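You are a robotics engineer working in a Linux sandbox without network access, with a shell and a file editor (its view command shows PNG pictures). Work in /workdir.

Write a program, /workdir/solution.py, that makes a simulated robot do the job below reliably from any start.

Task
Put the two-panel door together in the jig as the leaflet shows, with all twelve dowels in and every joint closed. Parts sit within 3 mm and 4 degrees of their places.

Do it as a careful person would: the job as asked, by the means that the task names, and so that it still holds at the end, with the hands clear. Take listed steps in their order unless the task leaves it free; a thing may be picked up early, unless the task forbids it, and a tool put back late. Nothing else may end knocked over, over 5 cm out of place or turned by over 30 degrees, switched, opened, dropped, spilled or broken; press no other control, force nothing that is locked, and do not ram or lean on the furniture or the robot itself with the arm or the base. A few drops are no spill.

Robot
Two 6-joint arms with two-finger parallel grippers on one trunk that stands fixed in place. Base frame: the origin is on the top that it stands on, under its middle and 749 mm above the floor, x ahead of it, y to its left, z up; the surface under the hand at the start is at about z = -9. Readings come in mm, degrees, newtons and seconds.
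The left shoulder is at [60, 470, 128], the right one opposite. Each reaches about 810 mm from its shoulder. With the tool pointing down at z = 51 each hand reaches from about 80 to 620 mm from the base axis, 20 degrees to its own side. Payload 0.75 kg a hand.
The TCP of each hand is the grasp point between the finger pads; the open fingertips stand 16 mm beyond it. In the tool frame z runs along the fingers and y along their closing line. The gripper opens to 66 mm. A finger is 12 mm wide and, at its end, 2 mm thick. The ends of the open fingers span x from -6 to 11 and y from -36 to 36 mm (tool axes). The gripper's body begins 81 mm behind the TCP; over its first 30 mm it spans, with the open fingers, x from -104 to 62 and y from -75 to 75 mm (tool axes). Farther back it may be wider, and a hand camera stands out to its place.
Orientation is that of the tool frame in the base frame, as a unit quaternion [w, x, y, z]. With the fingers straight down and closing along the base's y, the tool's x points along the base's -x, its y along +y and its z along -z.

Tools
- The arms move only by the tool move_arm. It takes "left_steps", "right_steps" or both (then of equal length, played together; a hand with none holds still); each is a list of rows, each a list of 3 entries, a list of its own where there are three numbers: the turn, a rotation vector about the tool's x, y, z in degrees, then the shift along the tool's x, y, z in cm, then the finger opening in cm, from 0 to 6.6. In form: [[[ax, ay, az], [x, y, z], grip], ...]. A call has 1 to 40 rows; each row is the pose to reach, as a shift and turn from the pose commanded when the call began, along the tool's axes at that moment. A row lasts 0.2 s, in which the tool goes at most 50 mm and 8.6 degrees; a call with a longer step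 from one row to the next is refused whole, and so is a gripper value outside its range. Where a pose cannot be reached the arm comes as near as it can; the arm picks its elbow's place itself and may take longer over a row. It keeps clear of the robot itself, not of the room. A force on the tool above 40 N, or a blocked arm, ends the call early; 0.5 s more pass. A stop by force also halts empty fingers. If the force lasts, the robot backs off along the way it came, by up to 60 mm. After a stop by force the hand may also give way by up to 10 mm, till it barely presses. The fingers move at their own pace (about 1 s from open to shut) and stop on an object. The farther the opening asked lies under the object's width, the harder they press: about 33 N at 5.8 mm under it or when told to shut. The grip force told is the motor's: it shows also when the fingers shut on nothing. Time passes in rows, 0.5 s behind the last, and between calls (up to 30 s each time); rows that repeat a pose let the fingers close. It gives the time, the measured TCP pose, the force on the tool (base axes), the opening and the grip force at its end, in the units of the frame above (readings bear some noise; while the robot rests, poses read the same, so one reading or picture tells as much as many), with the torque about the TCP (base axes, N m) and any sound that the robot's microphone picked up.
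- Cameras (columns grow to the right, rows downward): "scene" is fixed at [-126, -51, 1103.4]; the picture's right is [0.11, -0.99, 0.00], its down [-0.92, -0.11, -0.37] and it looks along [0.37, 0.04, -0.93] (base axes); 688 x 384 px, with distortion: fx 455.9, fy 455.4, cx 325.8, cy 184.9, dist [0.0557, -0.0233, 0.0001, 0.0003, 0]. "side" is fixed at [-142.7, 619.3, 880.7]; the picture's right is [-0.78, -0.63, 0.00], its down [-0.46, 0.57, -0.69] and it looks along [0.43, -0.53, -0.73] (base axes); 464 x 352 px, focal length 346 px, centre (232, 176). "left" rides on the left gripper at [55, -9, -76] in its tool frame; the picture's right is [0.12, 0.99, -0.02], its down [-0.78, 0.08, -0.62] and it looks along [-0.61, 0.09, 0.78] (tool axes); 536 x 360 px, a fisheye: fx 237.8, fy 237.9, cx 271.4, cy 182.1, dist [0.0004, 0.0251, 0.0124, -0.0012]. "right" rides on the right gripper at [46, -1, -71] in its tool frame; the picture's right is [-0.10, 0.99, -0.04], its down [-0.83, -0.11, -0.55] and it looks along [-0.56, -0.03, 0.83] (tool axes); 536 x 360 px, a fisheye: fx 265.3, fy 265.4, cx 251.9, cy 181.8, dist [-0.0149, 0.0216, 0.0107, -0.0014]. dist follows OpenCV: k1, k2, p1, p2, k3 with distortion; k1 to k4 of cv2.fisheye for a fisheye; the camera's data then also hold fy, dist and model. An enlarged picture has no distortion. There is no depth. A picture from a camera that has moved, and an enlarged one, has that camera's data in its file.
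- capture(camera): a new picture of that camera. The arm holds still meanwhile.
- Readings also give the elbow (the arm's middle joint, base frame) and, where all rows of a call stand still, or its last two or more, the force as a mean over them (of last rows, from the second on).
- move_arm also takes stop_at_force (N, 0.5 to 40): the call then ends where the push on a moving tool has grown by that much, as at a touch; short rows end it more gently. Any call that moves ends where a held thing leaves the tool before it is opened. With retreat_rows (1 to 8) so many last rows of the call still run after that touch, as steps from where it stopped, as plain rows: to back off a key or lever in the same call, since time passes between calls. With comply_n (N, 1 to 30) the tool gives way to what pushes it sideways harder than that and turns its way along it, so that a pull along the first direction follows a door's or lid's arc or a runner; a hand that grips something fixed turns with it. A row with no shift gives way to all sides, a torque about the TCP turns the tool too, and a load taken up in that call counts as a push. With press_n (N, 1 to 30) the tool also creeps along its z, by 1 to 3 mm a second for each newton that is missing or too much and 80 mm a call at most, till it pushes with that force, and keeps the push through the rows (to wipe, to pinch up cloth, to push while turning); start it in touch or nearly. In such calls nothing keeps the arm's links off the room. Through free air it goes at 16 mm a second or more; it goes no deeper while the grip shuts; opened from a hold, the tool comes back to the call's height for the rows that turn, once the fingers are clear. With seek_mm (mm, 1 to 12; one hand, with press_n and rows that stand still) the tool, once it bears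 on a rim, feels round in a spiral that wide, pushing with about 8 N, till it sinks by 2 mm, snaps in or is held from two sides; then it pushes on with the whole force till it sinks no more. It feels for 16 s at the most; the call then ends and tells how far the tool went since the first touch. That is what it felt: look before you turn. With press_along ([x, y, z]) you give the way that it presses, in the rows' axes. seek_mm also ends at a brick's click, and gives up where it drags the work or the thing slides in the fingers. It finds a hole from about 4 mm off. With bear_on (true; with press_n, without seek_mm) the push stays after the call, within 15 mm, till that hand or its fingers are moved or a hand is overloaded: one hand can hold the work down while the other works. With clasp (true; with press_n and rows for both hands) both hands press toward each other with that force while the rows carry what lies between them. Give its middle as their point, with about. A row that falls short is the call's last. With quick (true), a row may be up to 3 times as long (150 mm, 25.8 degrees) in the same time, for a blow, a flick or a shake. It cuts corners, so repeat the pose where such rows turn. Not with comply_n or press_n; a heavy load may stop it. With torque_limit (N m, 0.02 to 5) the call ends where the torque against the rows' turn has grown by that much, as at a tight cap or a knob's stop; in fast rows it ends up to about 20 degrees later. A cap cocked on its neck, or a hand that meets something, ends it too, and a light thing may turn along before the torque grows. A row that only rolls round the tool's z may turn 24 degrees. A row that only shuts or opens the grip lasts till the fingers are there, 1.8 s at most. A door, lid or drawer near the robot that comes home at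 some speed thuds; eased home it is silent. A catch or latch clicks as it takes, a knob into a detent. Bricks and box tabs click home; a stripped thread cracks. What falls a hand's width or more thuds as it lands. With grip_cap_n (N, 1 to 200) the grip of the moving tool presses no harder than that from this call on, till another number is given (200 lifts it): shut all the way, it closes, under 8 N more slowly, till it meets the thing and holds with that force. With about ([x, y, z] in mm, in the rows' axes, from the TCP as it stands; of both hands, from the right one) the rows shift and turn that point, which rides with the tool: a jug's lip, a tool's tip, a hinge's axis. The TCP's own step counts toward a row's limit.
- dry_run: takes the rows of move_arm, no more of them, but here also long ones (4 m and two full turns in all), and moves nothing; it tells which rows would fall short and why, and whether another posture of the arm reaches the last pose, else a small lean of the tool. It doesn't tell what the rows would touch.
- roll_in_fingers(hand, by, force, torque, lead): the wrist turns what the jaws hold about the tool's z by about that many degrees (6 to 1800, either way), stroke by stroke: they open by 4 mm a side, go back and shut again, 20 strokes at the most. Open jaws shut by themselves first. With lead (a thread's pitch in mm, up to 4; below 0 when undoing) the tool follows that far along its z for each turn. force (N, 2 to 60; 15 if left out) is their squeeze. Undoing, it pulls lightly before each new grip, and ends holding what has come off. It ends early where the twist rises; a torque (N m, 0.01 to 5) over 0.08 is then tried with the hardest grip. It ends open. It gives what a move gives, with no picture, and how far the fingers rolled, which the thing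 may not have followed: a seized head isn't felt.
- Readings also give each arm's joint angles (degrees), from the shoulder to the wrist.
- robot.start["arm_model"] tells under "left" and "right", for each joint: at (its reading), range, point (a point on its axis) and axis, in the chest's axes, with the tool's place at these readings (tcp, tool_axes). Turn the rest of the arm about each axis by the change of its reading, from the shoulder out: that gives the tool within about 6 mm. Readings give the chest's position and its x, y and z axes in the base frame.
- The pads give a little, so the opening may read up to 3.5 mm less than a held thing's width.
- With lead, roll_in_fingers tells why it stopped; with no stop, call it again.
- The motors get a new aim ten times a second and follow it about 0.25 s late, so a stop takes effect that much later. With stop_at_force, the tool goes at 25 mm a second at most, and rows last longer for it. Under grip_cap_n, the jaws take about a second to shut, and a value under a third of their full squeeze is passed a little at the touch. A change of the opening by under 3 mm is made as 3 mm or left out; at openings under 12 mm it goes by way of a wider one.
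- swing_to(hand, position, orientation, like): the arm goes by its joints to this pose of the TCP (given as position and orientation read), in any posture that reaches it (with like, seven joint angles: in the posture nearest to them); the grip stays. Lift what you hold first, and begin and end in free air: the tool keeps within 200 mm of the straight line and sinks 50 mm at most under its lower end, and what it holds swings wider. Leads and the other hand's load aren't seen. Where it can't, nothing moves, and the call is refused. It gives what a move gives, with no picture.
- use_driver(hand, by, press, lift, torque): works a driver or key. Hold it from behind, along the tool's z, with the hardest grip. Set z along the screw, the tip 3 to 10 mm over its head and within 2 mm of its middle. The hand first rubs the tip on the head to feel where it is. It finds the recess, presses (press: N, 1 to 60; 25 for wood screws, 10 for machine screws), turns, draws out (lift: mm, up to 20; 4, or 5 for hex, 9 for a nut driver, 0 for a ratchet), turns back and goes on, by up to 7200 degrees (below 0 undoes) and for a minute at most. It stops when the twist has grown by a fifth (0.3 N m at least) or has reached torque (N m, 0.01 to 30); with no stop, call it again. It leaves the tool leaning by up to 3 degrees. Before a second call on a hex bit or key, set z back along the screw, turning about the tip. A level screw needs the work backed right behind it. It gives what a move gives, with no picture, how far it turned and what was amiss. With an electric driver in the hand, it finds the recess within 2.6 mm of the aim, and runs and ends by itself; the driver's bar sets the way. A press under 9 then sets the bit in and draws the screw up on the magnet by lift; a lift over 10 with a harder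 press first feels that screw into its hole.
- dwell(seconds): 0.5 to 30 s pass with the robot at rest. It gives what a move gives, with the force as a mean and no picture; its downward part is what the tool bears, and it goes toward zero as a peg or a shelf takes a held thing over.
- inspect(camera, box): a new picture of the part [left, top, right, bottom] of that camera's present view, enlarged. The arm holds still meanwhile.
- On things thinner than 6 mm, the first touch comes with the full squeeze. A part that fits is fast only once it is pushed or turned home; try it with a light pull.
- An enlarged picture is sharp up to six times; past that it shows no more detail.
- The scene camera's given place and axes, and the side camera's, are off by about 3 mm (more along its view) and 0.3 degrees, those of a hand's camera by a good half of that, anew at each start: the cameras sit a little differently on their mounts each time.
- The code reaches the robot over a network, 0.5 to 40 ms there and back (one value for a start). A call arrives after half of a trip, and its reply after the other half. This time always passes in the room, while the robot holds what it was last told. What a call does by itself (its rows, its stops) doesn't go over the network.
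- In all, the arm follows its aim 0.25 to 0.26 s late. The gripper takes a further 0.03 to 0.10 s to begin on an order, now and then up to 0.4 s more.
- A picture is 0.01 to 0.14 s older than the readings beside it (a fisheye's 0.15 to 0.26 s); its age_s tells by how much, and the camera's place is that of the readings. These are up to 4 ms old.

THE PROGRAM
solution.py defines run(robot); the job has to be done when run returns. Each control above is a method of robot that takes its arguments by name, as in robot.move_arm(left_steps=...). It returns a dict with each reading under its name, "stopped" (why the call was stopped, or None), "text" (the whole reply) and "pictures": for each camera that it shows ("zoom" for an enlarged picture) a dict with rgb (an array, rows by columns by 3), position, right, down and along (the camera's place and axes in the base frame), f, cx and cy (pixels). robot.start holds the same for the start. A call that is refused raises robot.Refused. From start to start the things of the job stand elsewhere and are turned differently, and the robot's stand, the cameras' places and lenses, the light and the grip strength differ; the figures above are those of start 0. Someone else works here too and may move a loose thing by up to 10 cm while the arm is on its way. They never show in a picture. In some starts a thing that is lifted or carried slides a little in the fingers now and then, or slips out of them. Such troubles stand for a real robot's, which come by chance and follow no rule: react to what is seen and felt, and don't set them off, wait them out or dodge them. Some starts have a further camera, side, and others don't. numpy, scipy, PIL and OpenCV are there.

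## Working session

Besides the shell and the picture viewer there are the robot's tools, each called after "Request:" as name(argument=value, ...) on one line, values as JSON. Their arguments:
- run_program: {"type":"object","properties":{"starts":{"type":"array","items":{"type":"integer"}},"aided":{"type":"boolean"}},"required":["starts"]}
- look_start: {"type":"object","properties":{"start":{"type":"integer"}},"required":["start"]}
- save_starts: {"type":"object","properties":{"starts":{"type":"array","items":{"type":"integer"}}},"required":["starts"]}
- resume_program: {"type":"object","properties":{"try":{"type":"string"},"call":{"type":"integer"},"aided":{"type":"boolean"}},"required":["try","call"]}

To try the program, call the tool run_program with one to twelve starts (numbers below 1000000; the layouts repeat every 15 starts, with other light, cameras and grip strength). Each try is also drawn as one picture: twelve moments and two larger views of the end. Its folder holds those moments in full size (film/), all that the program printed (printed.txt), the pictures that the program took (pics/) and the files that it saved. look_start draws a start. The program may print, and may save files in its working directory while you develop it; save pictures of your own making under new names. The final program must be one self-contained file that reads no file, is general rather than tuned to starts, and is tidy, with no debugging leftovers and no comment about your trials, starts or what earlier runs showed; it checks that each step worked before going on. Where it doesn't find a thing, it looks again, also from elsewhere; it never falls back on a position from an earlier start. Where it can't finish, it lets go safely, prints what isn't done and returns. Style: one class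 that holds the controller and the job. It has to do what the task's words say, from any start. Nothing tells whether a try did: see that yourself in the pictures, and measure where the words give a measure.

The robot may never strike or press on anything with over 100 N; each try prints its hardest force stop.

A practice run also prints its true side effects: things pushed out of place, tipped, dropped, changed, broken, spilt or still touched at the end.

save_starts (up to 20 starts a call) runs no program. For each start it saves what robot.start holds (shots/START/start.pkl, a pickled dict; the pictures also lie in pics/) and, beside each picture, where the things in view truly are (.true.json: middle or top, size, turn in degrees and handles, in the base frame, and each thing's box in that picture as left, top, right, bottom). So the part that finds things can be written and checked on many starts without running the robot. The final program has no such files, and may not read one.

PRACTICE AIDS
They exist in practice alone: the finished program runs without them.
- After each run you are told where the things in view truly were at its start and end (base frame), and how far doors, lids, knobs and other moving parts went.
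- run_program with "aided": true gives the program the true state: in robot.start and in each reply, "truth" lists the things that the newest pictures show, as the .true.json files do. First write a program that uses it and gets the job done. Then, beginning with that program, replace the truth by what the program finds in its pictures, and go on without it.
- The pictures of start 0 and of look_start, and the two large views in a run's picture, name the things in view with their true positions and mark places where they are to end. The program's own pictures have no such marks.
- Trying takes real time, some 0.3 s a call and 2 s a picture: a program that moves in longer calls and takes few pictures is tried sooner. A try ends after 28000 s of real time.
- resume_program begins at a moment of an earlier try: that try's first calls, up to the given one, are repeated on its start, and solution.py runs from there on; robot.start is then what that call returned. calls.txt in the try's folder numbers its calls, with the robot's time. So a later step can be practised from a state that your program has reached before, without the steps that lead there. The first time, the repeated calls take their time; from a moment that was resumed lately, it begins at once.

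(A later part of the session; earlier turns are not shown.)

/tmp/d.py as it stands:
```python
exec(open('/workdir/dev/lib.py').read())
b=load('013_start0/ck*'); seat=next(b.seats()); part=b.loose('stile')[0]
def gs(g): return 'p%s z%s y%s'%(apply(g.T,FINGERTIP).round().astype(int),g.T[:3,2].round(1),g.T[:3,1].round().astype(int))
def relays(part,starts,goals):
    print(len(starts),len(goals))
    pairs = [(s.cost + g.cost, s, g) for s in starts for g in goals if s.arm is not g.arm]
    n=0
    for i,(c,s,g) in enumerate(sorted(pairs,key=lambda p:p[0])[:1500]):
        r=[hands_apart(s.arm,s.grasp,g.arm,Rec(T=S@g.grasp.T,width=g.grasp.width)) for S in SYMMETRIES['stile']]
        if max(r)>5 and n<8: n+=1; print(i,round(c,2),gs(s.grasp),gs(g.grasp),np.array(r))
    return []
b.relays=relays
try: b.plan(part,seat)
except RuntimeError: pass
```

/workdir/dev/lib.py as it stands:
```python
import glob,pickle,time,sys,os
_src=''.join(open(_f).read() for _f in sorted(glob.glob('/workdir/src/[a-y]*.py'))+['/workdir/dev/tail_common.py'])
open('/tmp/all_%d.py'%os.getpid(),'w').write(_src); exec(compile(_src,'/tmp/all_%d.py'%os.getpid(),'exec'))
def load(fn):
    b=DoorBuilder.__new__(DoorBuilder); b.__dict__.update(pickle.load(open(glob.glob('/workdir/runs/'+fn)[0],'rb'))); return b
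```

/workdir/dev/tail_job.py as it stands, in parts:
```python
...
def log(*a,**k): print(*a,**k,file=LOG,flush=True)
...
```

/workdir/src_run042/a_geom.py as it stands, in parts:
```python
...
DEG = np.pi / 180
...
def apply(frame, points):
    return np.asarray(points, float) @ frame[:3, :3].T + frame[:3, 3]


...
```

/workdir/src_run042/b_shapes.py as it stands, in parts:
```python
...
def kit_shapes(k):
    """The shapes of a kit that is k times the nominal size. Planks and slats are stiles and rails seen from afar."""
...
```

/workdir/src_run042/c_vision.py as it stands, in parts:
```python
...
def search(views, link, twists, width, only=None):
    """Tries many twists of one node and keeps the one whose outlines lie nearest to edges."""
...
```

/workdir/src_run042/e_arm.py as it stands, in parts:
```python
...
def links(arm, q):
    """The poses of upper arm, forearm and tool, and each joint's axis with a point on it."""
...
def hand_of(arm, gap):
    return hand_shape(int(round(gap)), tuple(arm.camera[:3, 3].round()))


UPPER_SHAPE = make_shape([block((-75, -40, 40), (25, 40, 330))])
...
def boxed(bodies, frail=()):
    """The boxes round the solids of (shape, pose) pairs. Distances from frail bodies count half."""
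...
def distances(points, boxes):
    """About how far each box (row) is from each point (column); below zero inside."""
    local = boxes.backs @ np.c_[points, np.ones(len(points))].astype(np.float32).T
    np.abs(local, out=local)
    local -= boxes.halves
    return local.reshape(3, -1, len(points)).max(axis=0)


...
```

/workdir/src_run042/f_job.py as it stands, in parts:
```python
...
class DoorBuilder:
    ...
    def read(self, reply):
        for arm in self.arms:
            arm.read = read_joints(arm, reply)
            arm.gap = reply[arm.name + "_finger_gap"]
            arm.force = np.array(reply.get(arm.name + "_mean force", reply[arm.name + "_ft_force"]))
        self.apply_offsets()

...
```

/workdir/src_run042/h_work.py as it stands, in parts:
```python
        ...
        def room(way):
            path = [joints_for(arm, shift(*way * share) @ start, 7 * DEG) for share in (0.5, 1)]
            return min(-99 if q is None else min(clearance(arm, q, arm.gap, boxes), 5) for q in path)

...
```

View /tmp/m.jpg

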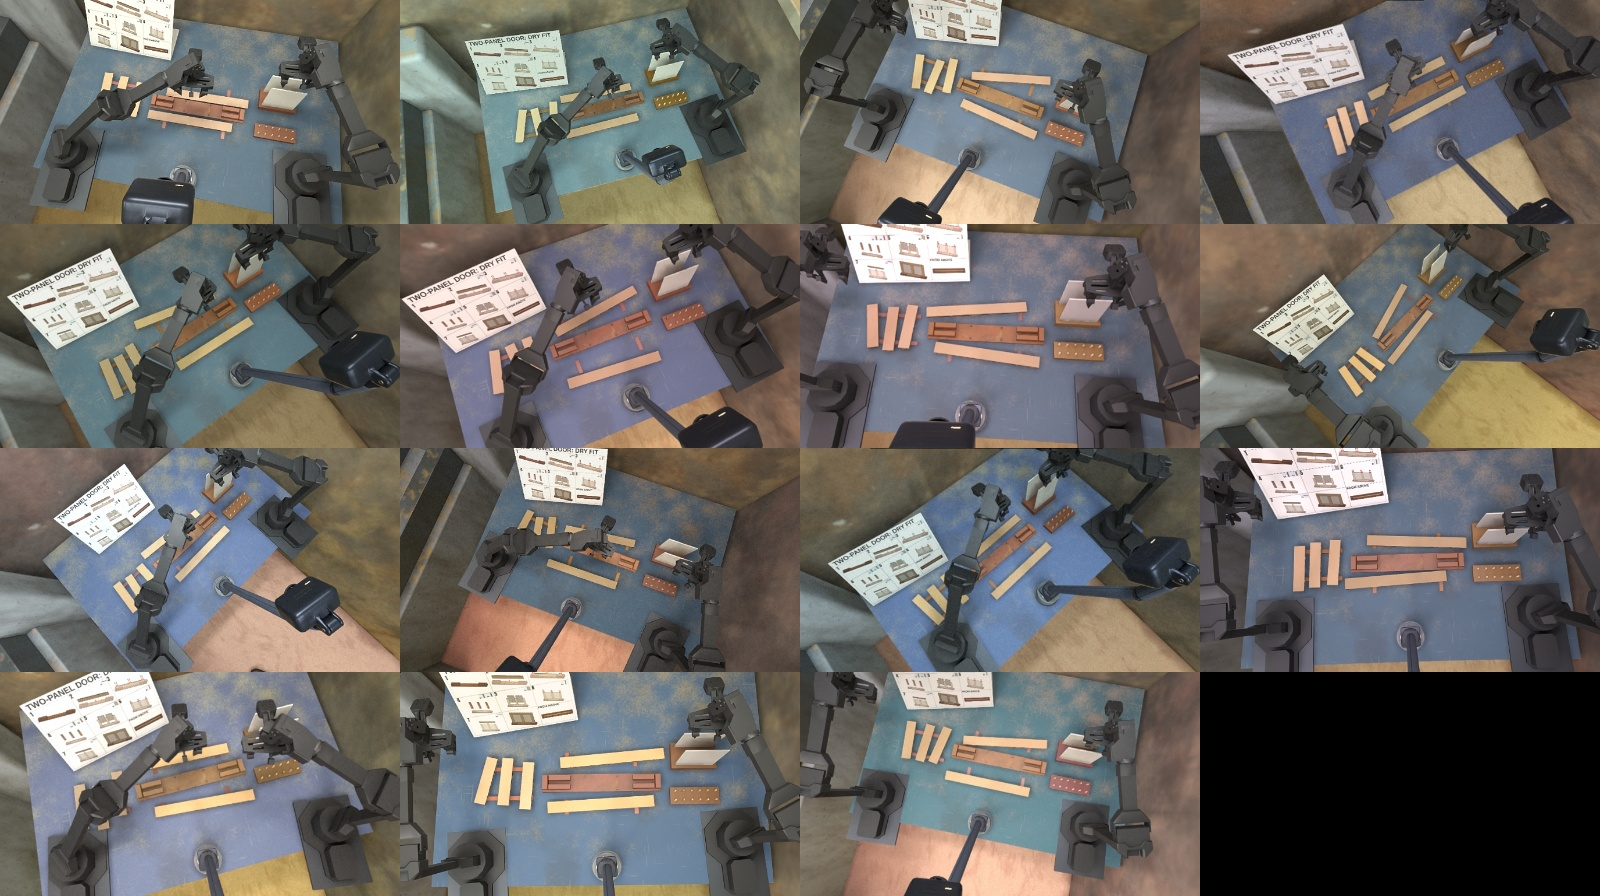

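```bash
cd /workdir; grep -m2 "#46\|#47" runs/042_start125/printed.txt | cut -c1-300; sed -n 1,149p src/e_arm.py | grep -v '^$' | sed -n 60,125p; cat > /tmp/t.py <<'E'
exec(open('/workdir/dev/lib.py').read())
cks=sorted(int(f.split('_')[-1][:-4]) for f in glob.glob('/workdir/runs/042_start125/ck_*')); n=max(c for c in cks if c<467)
b=load('042_start125/ck_%d.*'%n); b.shapes=kit_shapes(b.scale)
f=open('/workdir/runs/042_start125/raw.pkl','rb'); R={}
while 1:
    try: d=pickle.load(f); R[d['n']]=d
    except EOFError: break
arm=b.right
for n in range(464,492):
    if n in R and R[n]['arm']=='right':
        d=R[n]; q=d['r']+arm.offsets; T=links(arm,q).tool; h=hand_of(arm,d['gap']); P=apply(T,h.points); ch=links(arm,q)
        ds=distances(P,boxed(b.waists[1:]+b.room[-1:]+[(UPPER_SHAPE,ch.upper)]))
        print(n,d['by'][1],T[:3,3].round(),T[:3,2].round(2),(q/DEG).round(),ds.min(axis=1).round(),h.points[ds[0].argmin()].round(),d.get('stop'))
E
python3 /tmp/t.py
```

```text
   #467 right hand out of reach, approached as far as the arm can: row 5 (row 5: the arm would meet the robot's body; short by 6.0 mm and 0.0 degrees)
   #472 right hand out of reach, approached as far as the arm can: row 4 (row 4: the arm would meet the robot's body; short by 6.0 mm and 0.0 degrees)
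    return q + np.linalg.lstsq(rows, np.r_[offset_between(chain.tool, tool) * weights, np.zeros(6)], rcond=None)[0]
def make_arm(name, start):
    side = 1 if name == "left" else -1
    arm = Rec(name=name, side=side, signs=np.array([-side, 1, 1, -side, 1, -side]),
              shoulder=np.round(np.array(start["arm_model"][name]["point"][1]) + start["chest position"]),
              offsets=np.zeros(6), mount=np.zeros(6), heading=np.zeros(6), bias=np.zeros(6), samples=0, wear=0,
              grip=WIDE_OPEN, held=None, aim=None, tool=None)
    arm.base = arm.footing = shift(*arm.shoulder)
    arm.nominal = Rec(base=arm.base)
    arm.lens = {key: value for key, value in start["pictures"][name].items() if key != "rgb"}
    arm.lens["size"] = np.array(start["pictures"][name]["rgb"].shape[1::-1])
    arm.camera = inv(read_pose(start, name)) @ camera_pose(arm.lens)
    return arm
# ---------------------------------------------------------------- keeping clear
def skin(body, pitch):
    """Points all over a solid with eight corners."""
    cube = body.corners.reshape(2, 2, 2, 3)
    counts = [int(np.linalg.norm(np.diff(cube, axis=axis), axis=-1).max() / pitch) + 2 for axis in range(3)]
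    grid = np.array(list(itertools.product(*[np.linspace(0, 1, count) for count in counts])))
    grid = grid[((grid == 0) | (grid == 1)).any(axis=1)]
    shares = np.stack([1 - grid, grid], axis=2)
    return np.einsum("ni,nj,nk,ijkc->nc", shares[:, 0], shares[:, 1], shares[:, 2], cube)
@functools.lru_cache(maxsize=None)
def hand_shape(gap, camera):
    """The fingers and the gripper's body, with points on them and the room that each point needs."""
    sections = [(16.5, -2.5, 8.5, 0, 2.5), (8, -5, 11.5, 0, 8), (-2, -9, 15, 0, 14), (-15, -15, 19, 1, 20),
                (-42, -28, 29, 4, 29), (-72, -22, 24, 6, 29)]
    fingers = [solid([(x, side * (gap / 2 + y), z) for z, *cut in pair for x in cut[:2] for y in cut[2:]])
               for side in (-1, 1) for pair in zip(sections, sections[1:])]
    body = [block((-22, -75, -97), (24, 75, -70)), block((-42, -24, -135), (30, 24, -85)),
            block((-75, -20, -136), (-42, 20, -110)), block((-114, -26, -138), (-72, 26, -96)),
            block(np.array(camera) + (-7, -9, -22), np.array(camera) + (17, 9, -1)),
            block((-33, -33, -220), (33, 33, -135))]
    shape = make_shape(fingers + body)
    skins = [skin(piece, min(9 - piece.middle[2] / 6, 24)) for piece in shape.solids]
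    shape.points = np.concatenate(skins)
    shape.pads = np.repeat([0] * len(fingers) + [6] * len(body), [len(points) for points in skins])
    shape.fingers = make_shape(fingers + body[:1])
    return shape
def hand_of(arm, gap):
    return hand_shape(int(round(gap)), tuple(arm.camera[:3, 3].round()))
UPPER_SHAPE = make_shape([block((-75, -40, 40), (25, 40, 330))])
FORE_SHAPE = make_shape([block((-30, -52, -25), (30, 52, 70)), block((-28, -28, 70), (28, 28, 262))])
UPPER_POINTS = skin(UPPER_SHAPE.solids[0], 60)
FORE_POINTS = np.concatenate([skin(body, 30) for body in FORE_SHAPE.solids])
def arm_bodies(arm, q, gap):
    chain = links(arm, q)
    return [(UPPER_SHAPE, chain.upper), (FORE_SHAPE, chain.fore), (hand_of(arm, gap), chain.tool)]
def boxed(bodies, frail=()):
    """The boxes round the solids of (shape, pose) pairs. Distances from frail bodies count half."""
    pieces = [(piece, inv(frame), weight) for group, weight in ((bodies, 1), (frail, 0.5))
              for shape, frame in group for piece in shape.solids]
    backs = [weight * shift(*-piece.middle) @ back for piece, back, weight in pieces]
    halves = [weight * piece.half for piece, _, weight in pieces]
    return Rec(backs=np.array(backs, np.float32)[:, :3].transpose(1, 0, 2).reshape(-1, 4),
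               halves=np.array(halves, np.float32).T.reshape(-1, 1))
def distances(points, boxes):
    """About how far each box (row) is from each point (column); below zero inside."""
464 go [ 183. -407.   81.] [-0.41  0.29 -0.87] [  1. -20. 145.  18.  80.  29.] [19. 45. 66.] [ 24. -75. -70.] None
466 glide [ 181. -406.   58.] [-0.41  0.3  -0.86] [  0. -16. 148.  19.  74.  26.] [17. 23. 61.] [ 24. -75. -70.] None
467 glide [ 183. -406.   46.] [-0.4   0.3  -0.87] [  1. -14. 149.  19.  70.  25.] [18. 10. 62.] [ 24. -75. -70.] out of reach
468 glide [ 197. -419.   84.] [-0.41  0.3  -0.86] [ -3. -17. 142.  16.  81.  25.] [34. 48. 81.] [ 24. -75. -70.] None
469 go [ 180. -406.   79.] [-0.41  0.3  -0.86] [  0. -20. 146.  18.  79.  27.] [16. 44. 63.] [ 24. -75. -70.] None
471 glide [ 181. -406.   57.] [-0.43  0.32 -0.85] [ -0. -15. 147.  19.  74.  25.] [19. 21. 63.] [ 24. -75. -70.] None
472 glide [ 181. -405.   49.] [-0.43  0.32 -0.85] [ -0. -13. 148.  20.  72.  24.] [19. 13. 63.] [ 24. -75. -70.] out of reach
473 glide [ 179. -406.   78.] [-0.43  0.31 -0.85] [ -0. -19. 146.  18.  80.  27.] [17. 42. 64.] [ 24. -75. -70.] None
474 go [ 181. -406.   78.] [-0.41  0.31 -0.86] [ -0. -20. 146.  19.  79.  27.] [18. 43. 64.] [ 24. -75. -70.] None
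476 glide [ 180. -406.   58.] [-0.42  0.31 -0.85] [  0. -16. 148.  19.  74.  25.] [18. 22. 62.] [ 24. -75. -70.] None
477 glide [ 181. -406.   48.] [-0.42  0.3  -0.86] [  0. -14. 148.  19.  72.  24.] [19. 12. 63.] [ 24. -75. -70.] out of reach
478 glide [ 178. -407.   78.] [-0.42  0.3  -0.85] [  0. -19. 146.  18.  80.  27.] [17. 43. 63.] [ 24. -75. -70.] None
480 glide [ 180. -406.   59.] [-0.42  0.29 -0.86] [  1. -16. 147.  18.  74.  26.] [18. 23. 62.] [ 24. -75. -70.] None
481 glide [ 180. -406.   55.] [-0.42  0.29 -0.86] [  1. -15. 148.  18.  74.  26.] [18. 20. 62.] [ 24. -75. -70.] out of reach
482 glide [ 196. -419.   94.] [-0.43  0.29 -0.86] [ -2. -18. 141.  16.  84.  26.] [35. 59. 81.] [ 24. -75. -70.] None
485 go [ 176. -394.   76.] [-0.3  -0.41 -0.86] [ 42. -13. 140.  -6.  82. -11.] [16. 41. 86.] [ 22.  32. -24.] None
487 glide [ 179. -395.   58.] [-0.3  -0.41 -0.86] [ 41. -10. 141.  -7.  77. -11.] [18. 22. 85.] [ 22.  32. -24.] None
488 glide [ 179. -395.   34.] [-0.29 -0.4  -0.87] [ 41.  -6. 143.  -7.  71.  -9.] [18.  2. 85.] [ 22.  32. -24.] None
489 close_on [ 179. -395.   34.] [-0.29 -0.4  -0.87] [ 41.  -6. 143.  -7.  71.  -9.] [20.  4. 85.] [ 29.  31. -42.] None
490 glide [ 179. -395.   43.] [-0.29 -0.4  -0.87] [ 41.  -8. 143.  -7.  73.  -9.] [19.  9. 83.] [ 29.  31. -42.] None
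491 glide [ 179. -396.   80.] [-0.3  -0.4  -0.87] [ 41. -14. 140.  -7.  83. -10.] [19. 44. 86.] [ 29.  31. -42.] None
```

```bash
cd /workdir; cat dev/ed.py; cat dev/fake.py | head -60; python3 - <<'E'
import json,glob
d=json.load(open(glob.glob('/workdir/shots/3/pics/*scene*.true.json')[0]))
d=d if isinstance(d,list) else d.get('things',d)
for t in d[:3]+d[-1:]: print(t)
E
```

```text
def sub(fn,*pairs):
    fn='/workdir/'+fn; s=open(fn).read()
    for a,b in zip(pairs[::2],pairs[1::2]):
        assert s.count(a)==1,(fn,s.count(a),a); s=s.replace(a,b)
    open(fn,'w').write(s)
def redef(fn,name,text):
    """replace the def called name by text"""
    import re
    fn='/workdir/'+fn; s=open(fn).read(); m=list(re.finditer(r'^( *)def %s\('%name,s,re.M)); assert len(m)==1,(name,len(m)); m=m[0]; n=len(m.group(1))
    e=re.compile(r'\n+(?= {0,%d}[^ \n])|\n*\Z'%n).search(s,m.end())
    open(fn,'w').write(s[:m.start()]+text.strip('\n')+s[e.start():])
exec(open('/workdir/dev/lib.py').read()); exec(open('/workdir/dev/raw.py').read())
import traceback
def gs(g): return '%s/%s'%(one(apply(g.T,FINGERTIP).round().astype(int)),one((g.T[:3,2]*10).round().astype(int)))
class Fake(DoorBuilder):
    def note(s,*a): pass
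    def say(s,*a): s.out.append(' '.join(map(str,a)))
    def aims(s,arm,path,forces=0): return [q-arm.offsets for q in path]
    def play(s,arm,aims,**o):
        s.t+=0.5+0.2*len(aims); s.n+=1; arm.read=arm.aim=aims[-1]; arm.gap=max(arm.grip,getattr(arm,'fw',0)); s.apply_offsets()
    def follow(s,arm,path,*a,**k):
        door=[(s.shapes[p.kind],s.where(p)) for p in s.parts if p.seat and not p.holder and p.kind!='stile']
        if sys._getframe(1).f_code.co_name!='glide' and door:
            bx=boxed(door); ld=s.load_points(arm.held,arm.held.T) if arm.held else None
            c=[clearance(arm,q,arm.gap,bx,ld) for a_,b_ in zip(path,path[1:]) for q in np.linspace(a_,b_,int(reach_of(a_,b_)/20)+2)]
            if min(c)<min(c[0],c[-1])-5 and min(c)<35: s.close.append(int(min(c)))
        DoorBuilder.follow(s,arm,path,*a,**k)
    def look(s,arm,points,least=0): s.n+=1; return Rec(chain=[arm.tool,node(arm.camera)])
    def measure(s,*a,**k): pass
    def check_mates(s,*a,**k): pass
    def settle(s,views,part,*a,**k):
        f=sys._getframe(1).f_code.co_name
        if f=='standing' or sys._getframe(2).f_code.co_name=='put':
            if len(views)<(3 if part.kind!='stile' or not s.steps[0].done else 6): s.say('VIEWS',len(views))
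        if f=='standing': part.looks=getattr(part,'looks',0)+1; part.T=shift(z=([part.seat.depth-6,4,0,0,0] if part.kind=='dowel' else [4,0,0,0])[part.looks-1])@part.seat.T
        return 1.
    def close_on(s,arm,part,grasp):
        arm.fw=grasp.width-1; DoorBuilder.close_on(s,arm,part,grasp); arm.fw=0
        part.T=twisted(shift(*PAD),s.noise.normal(size=6)*spread([1,0,1],[0,3 if part.kind=='dowel' else 1,0]))@shift(*-PAD)@part.T
        s.say(sys._getframe(2).f_code.co_name[:4].replace('adva','pass'),arm.name[0],gs(grasp))
    def push_in(s,part,seat):
        a=part.holder; s.say('in%d'%(np.arccos(-a.tool.T[2,2])/DEG),'s%.1f'%strain(a.q)); DoorBuilder.push_in(s,part,seat)
    def tamping_pose(s,*a):
        r=DoorBuilder.tamping_pose(s,*a); s.say('t'+r.arm.name[0]+'%d'%(np.arccos(-r.tool[2,2].clip(-1,1))/DEG+.5)); return r
def first(n):
    pat='034_start%d'%n if n<7 else '036_start%d'%n
    if n==1: pat='*_start1'
    fs=sorted(f for f in glob.glob('/workdir/runs/%s/ck_4?.pkl'%pat)); return fs[-1]
def make(fn,seed=0):
    b=Fake.__new__(Fake); b.__dict__.update(pickle.load(open(fn,'rb'))); b.shapes=kit_shapes(b.scale); b.t=b.n=0; b.out=[]; b.close=[]; b.noise=np.random.default_rng(seed)
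    for p in b.parts: p.passes=0
    for a in b.arms: a.samples=a.wear=0
    b.furnish(np.arctan2(-b.jig.T[0,0],b.jig.T[1,0]),[b.leaflet])
    return b
def go(b,n,verbose):
    t0=time.time()
    for i,seat in enumerate(b.steps):
        b.out=[]; bad=0
        try:
            for k in range(9):
                if not seat.done: b.advance(seat)
            assert seat.done
        except Exception as e: bad=1; b.say('FAIL',repr(e),[f.name for f in traceback.extract_tb(e.__traceback__)][2:])
        txt=' | '.join(b.out)
        if b.out and (i in verbose or bad or 'VIEWS' in txt or txt.count('pass')>1): print(n,i,seat.kind,txt,flush=True)
        if bad: break
    print(n,'t=%d calls=%d cpu=%d close'%(b.t,b.n,time.time()-t0),sorted(b.close)[:8],len(b.close),flush=True)
if __name__=='__main__':
    for n in eval(sys.argv[1]):
        b=make(first(n),int(os.environ.get('SEED',0))); b.steps=b.seats(); go(b,n,eval(sys.argv[2]) if len(sys.argv)>2 else ())
{'name': 'door stile', 'centre': [378.0, 1.0, 6.0], 'size': [393.0, 12.0, 41.0], 'yaw': -93.0, 'tilt': 90, 'foot_top_z': [0.0, 12.0], 'box': [288, 96, 422, 173]}
{'name': 'door stile', 'centre': [205.0, -15.0, 6.0], 'size': [393.0, 12.0, 41.0], 'yaw': -91.0, 'tilt': 90, 'foot_top_z': [0.0, 12.0], 'box': [325, 146, 458, 226]}
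{'name': 'single-grooved rail', 'centre': [317.0, 354.0, 11.0], 'size': [41.0, 12.0, 177.0], 'yaw': 78.0, 'tilt': 90, 'foot_top_z': [5.0, 17.0], 'box': [235, 182, 266, 250]}
{'name': 'fluted dowel', 'centre': [236.0, -321.0, 19.0], 'size': [6.0, 6.0, 34.0], 'yaw': -93.0, 'tilt': 0, 'foot_top_z': [2.0, 36.0]}
```

```bash
cd /workdir; python3 - <<'E'
import re,collections,pickle,numpy as np
A=collections.defaultdict(list)
for s in (115,116,117,118,122,125,129):
    for l in open(f'runs/042_start{s}/log.txt'):
        m=re.match(r'== (\d+) (\w+)',l)
        if m: step=m.groups()
        m=re.match(r'#(\d+) (\w+) ([\d.]+) ',l)
        if m: A[m.group(2),'dowel' if step[1]=='dowel' else 'big'].append((float(m.group(3)),s,int(m.group(1))))
        for x in re.findall(r' m(\d+)',l): A['mate',''].append((int(x)/100,s,int(m.group(1))))
for k,v in A.items(): print(k,len(v),sorted(v)[:4])
G=collections.defaultdict(list)
for s in (115,116,117,118,122,125,129):
    f=open(f'runs/042_start{s}/raw.pkl','rb'); sc=float(re.search(r'scale ([\d.]+)',open(f'runs/042_start{s}/log.txt').read()).group(1))
    while 1:
        try: d=pickle.load(f)
        except EOFError: break
        if d['held']:
            w=min((42,12,6 if d['held'][0]=='dowel' else 5),key=lambda w:abs(w*sc-1-d['gap'])); G[d['held'][0],w].append(d['gap']-w*sc)
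        elif d['by'][0] in('stir','tamp'): G['shut',0].append(d['gap'])
for k,v in G.items(): print(k,np.percentile(v,[0,5,50,95,100]).round(1))
E
```

```text
('take', 'big') 51 [(0.87, 118, 605), (0.89, 122, 860), (0.91, 116, 713), (0.96, 118, 695)]
('hand_over', 'big') 32 [(0.92, 122, 1424), (0.94, 118, 77), (0.95, 125, 605), (0.96, 115, 689)]
('put', 'big') 117 [(0.79, 115, 1588), (0.84, 116, 779), (0.86, 116, 1404), (0.86, 118, 577)]
('standing', 'big') 57 [(0.83, 118, 658), (0.88, 118, 601), (0.89, 116, 710), (0.89, 117, 522)]
('take', 'dowel') 103 [(0.84, 125, 465), (0.85, 115, 1211), (0.86, 125, 1152), (0.87, 125, 475)]
('put', 'dowel') 117 [(0.77, 115, 442), (0.79, 116, 152), (0.83, 116, 132), (0.84, 118, 852)]
('standing', 'dowel') 163 [(0.84, 117, 294), (0.89, 115, 579), (0.89, 118, 978), (0.9, 117, 936)]
('hand_over', 'dowel') 14 [(0.86, 129, 818), (0.88, 115, 1224), (0.88, 116, 1046), (0.88, 118, 917)]
('mate', '') 838 [(0.54, 117, 1205), (0.63, 129, 1149), (0.64, 116, 1404), (0.64, 122, 1519)]
('stile', 42) [-0.6 -0.6 -0.5 -0.5 -0.4]
('stile', 12) [-0.8 -0.8 -0.5 -0.3 -0.2]
('dowel', 6) [-1.8 -1.6 -1.5 -1.3 -1.3]
('shut', 0) [0. 0. 0. 0. 0.]
('twin', 42) [-0.8 -0.8 -0.6 -0.5 -0.5]
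('twin', 12) [-1.1 -1.1 -0.9 -0.9 -0.9]
('rail', 42) [-1.1 -0.9 -0.8 -0.7 -0.7]
('rail', 12) [-1.2 -1.2 -1.  -0.9 -0.9]
('panel', 5) [-0.9 -0.9 -0.8 -0.6 -0.6]
```

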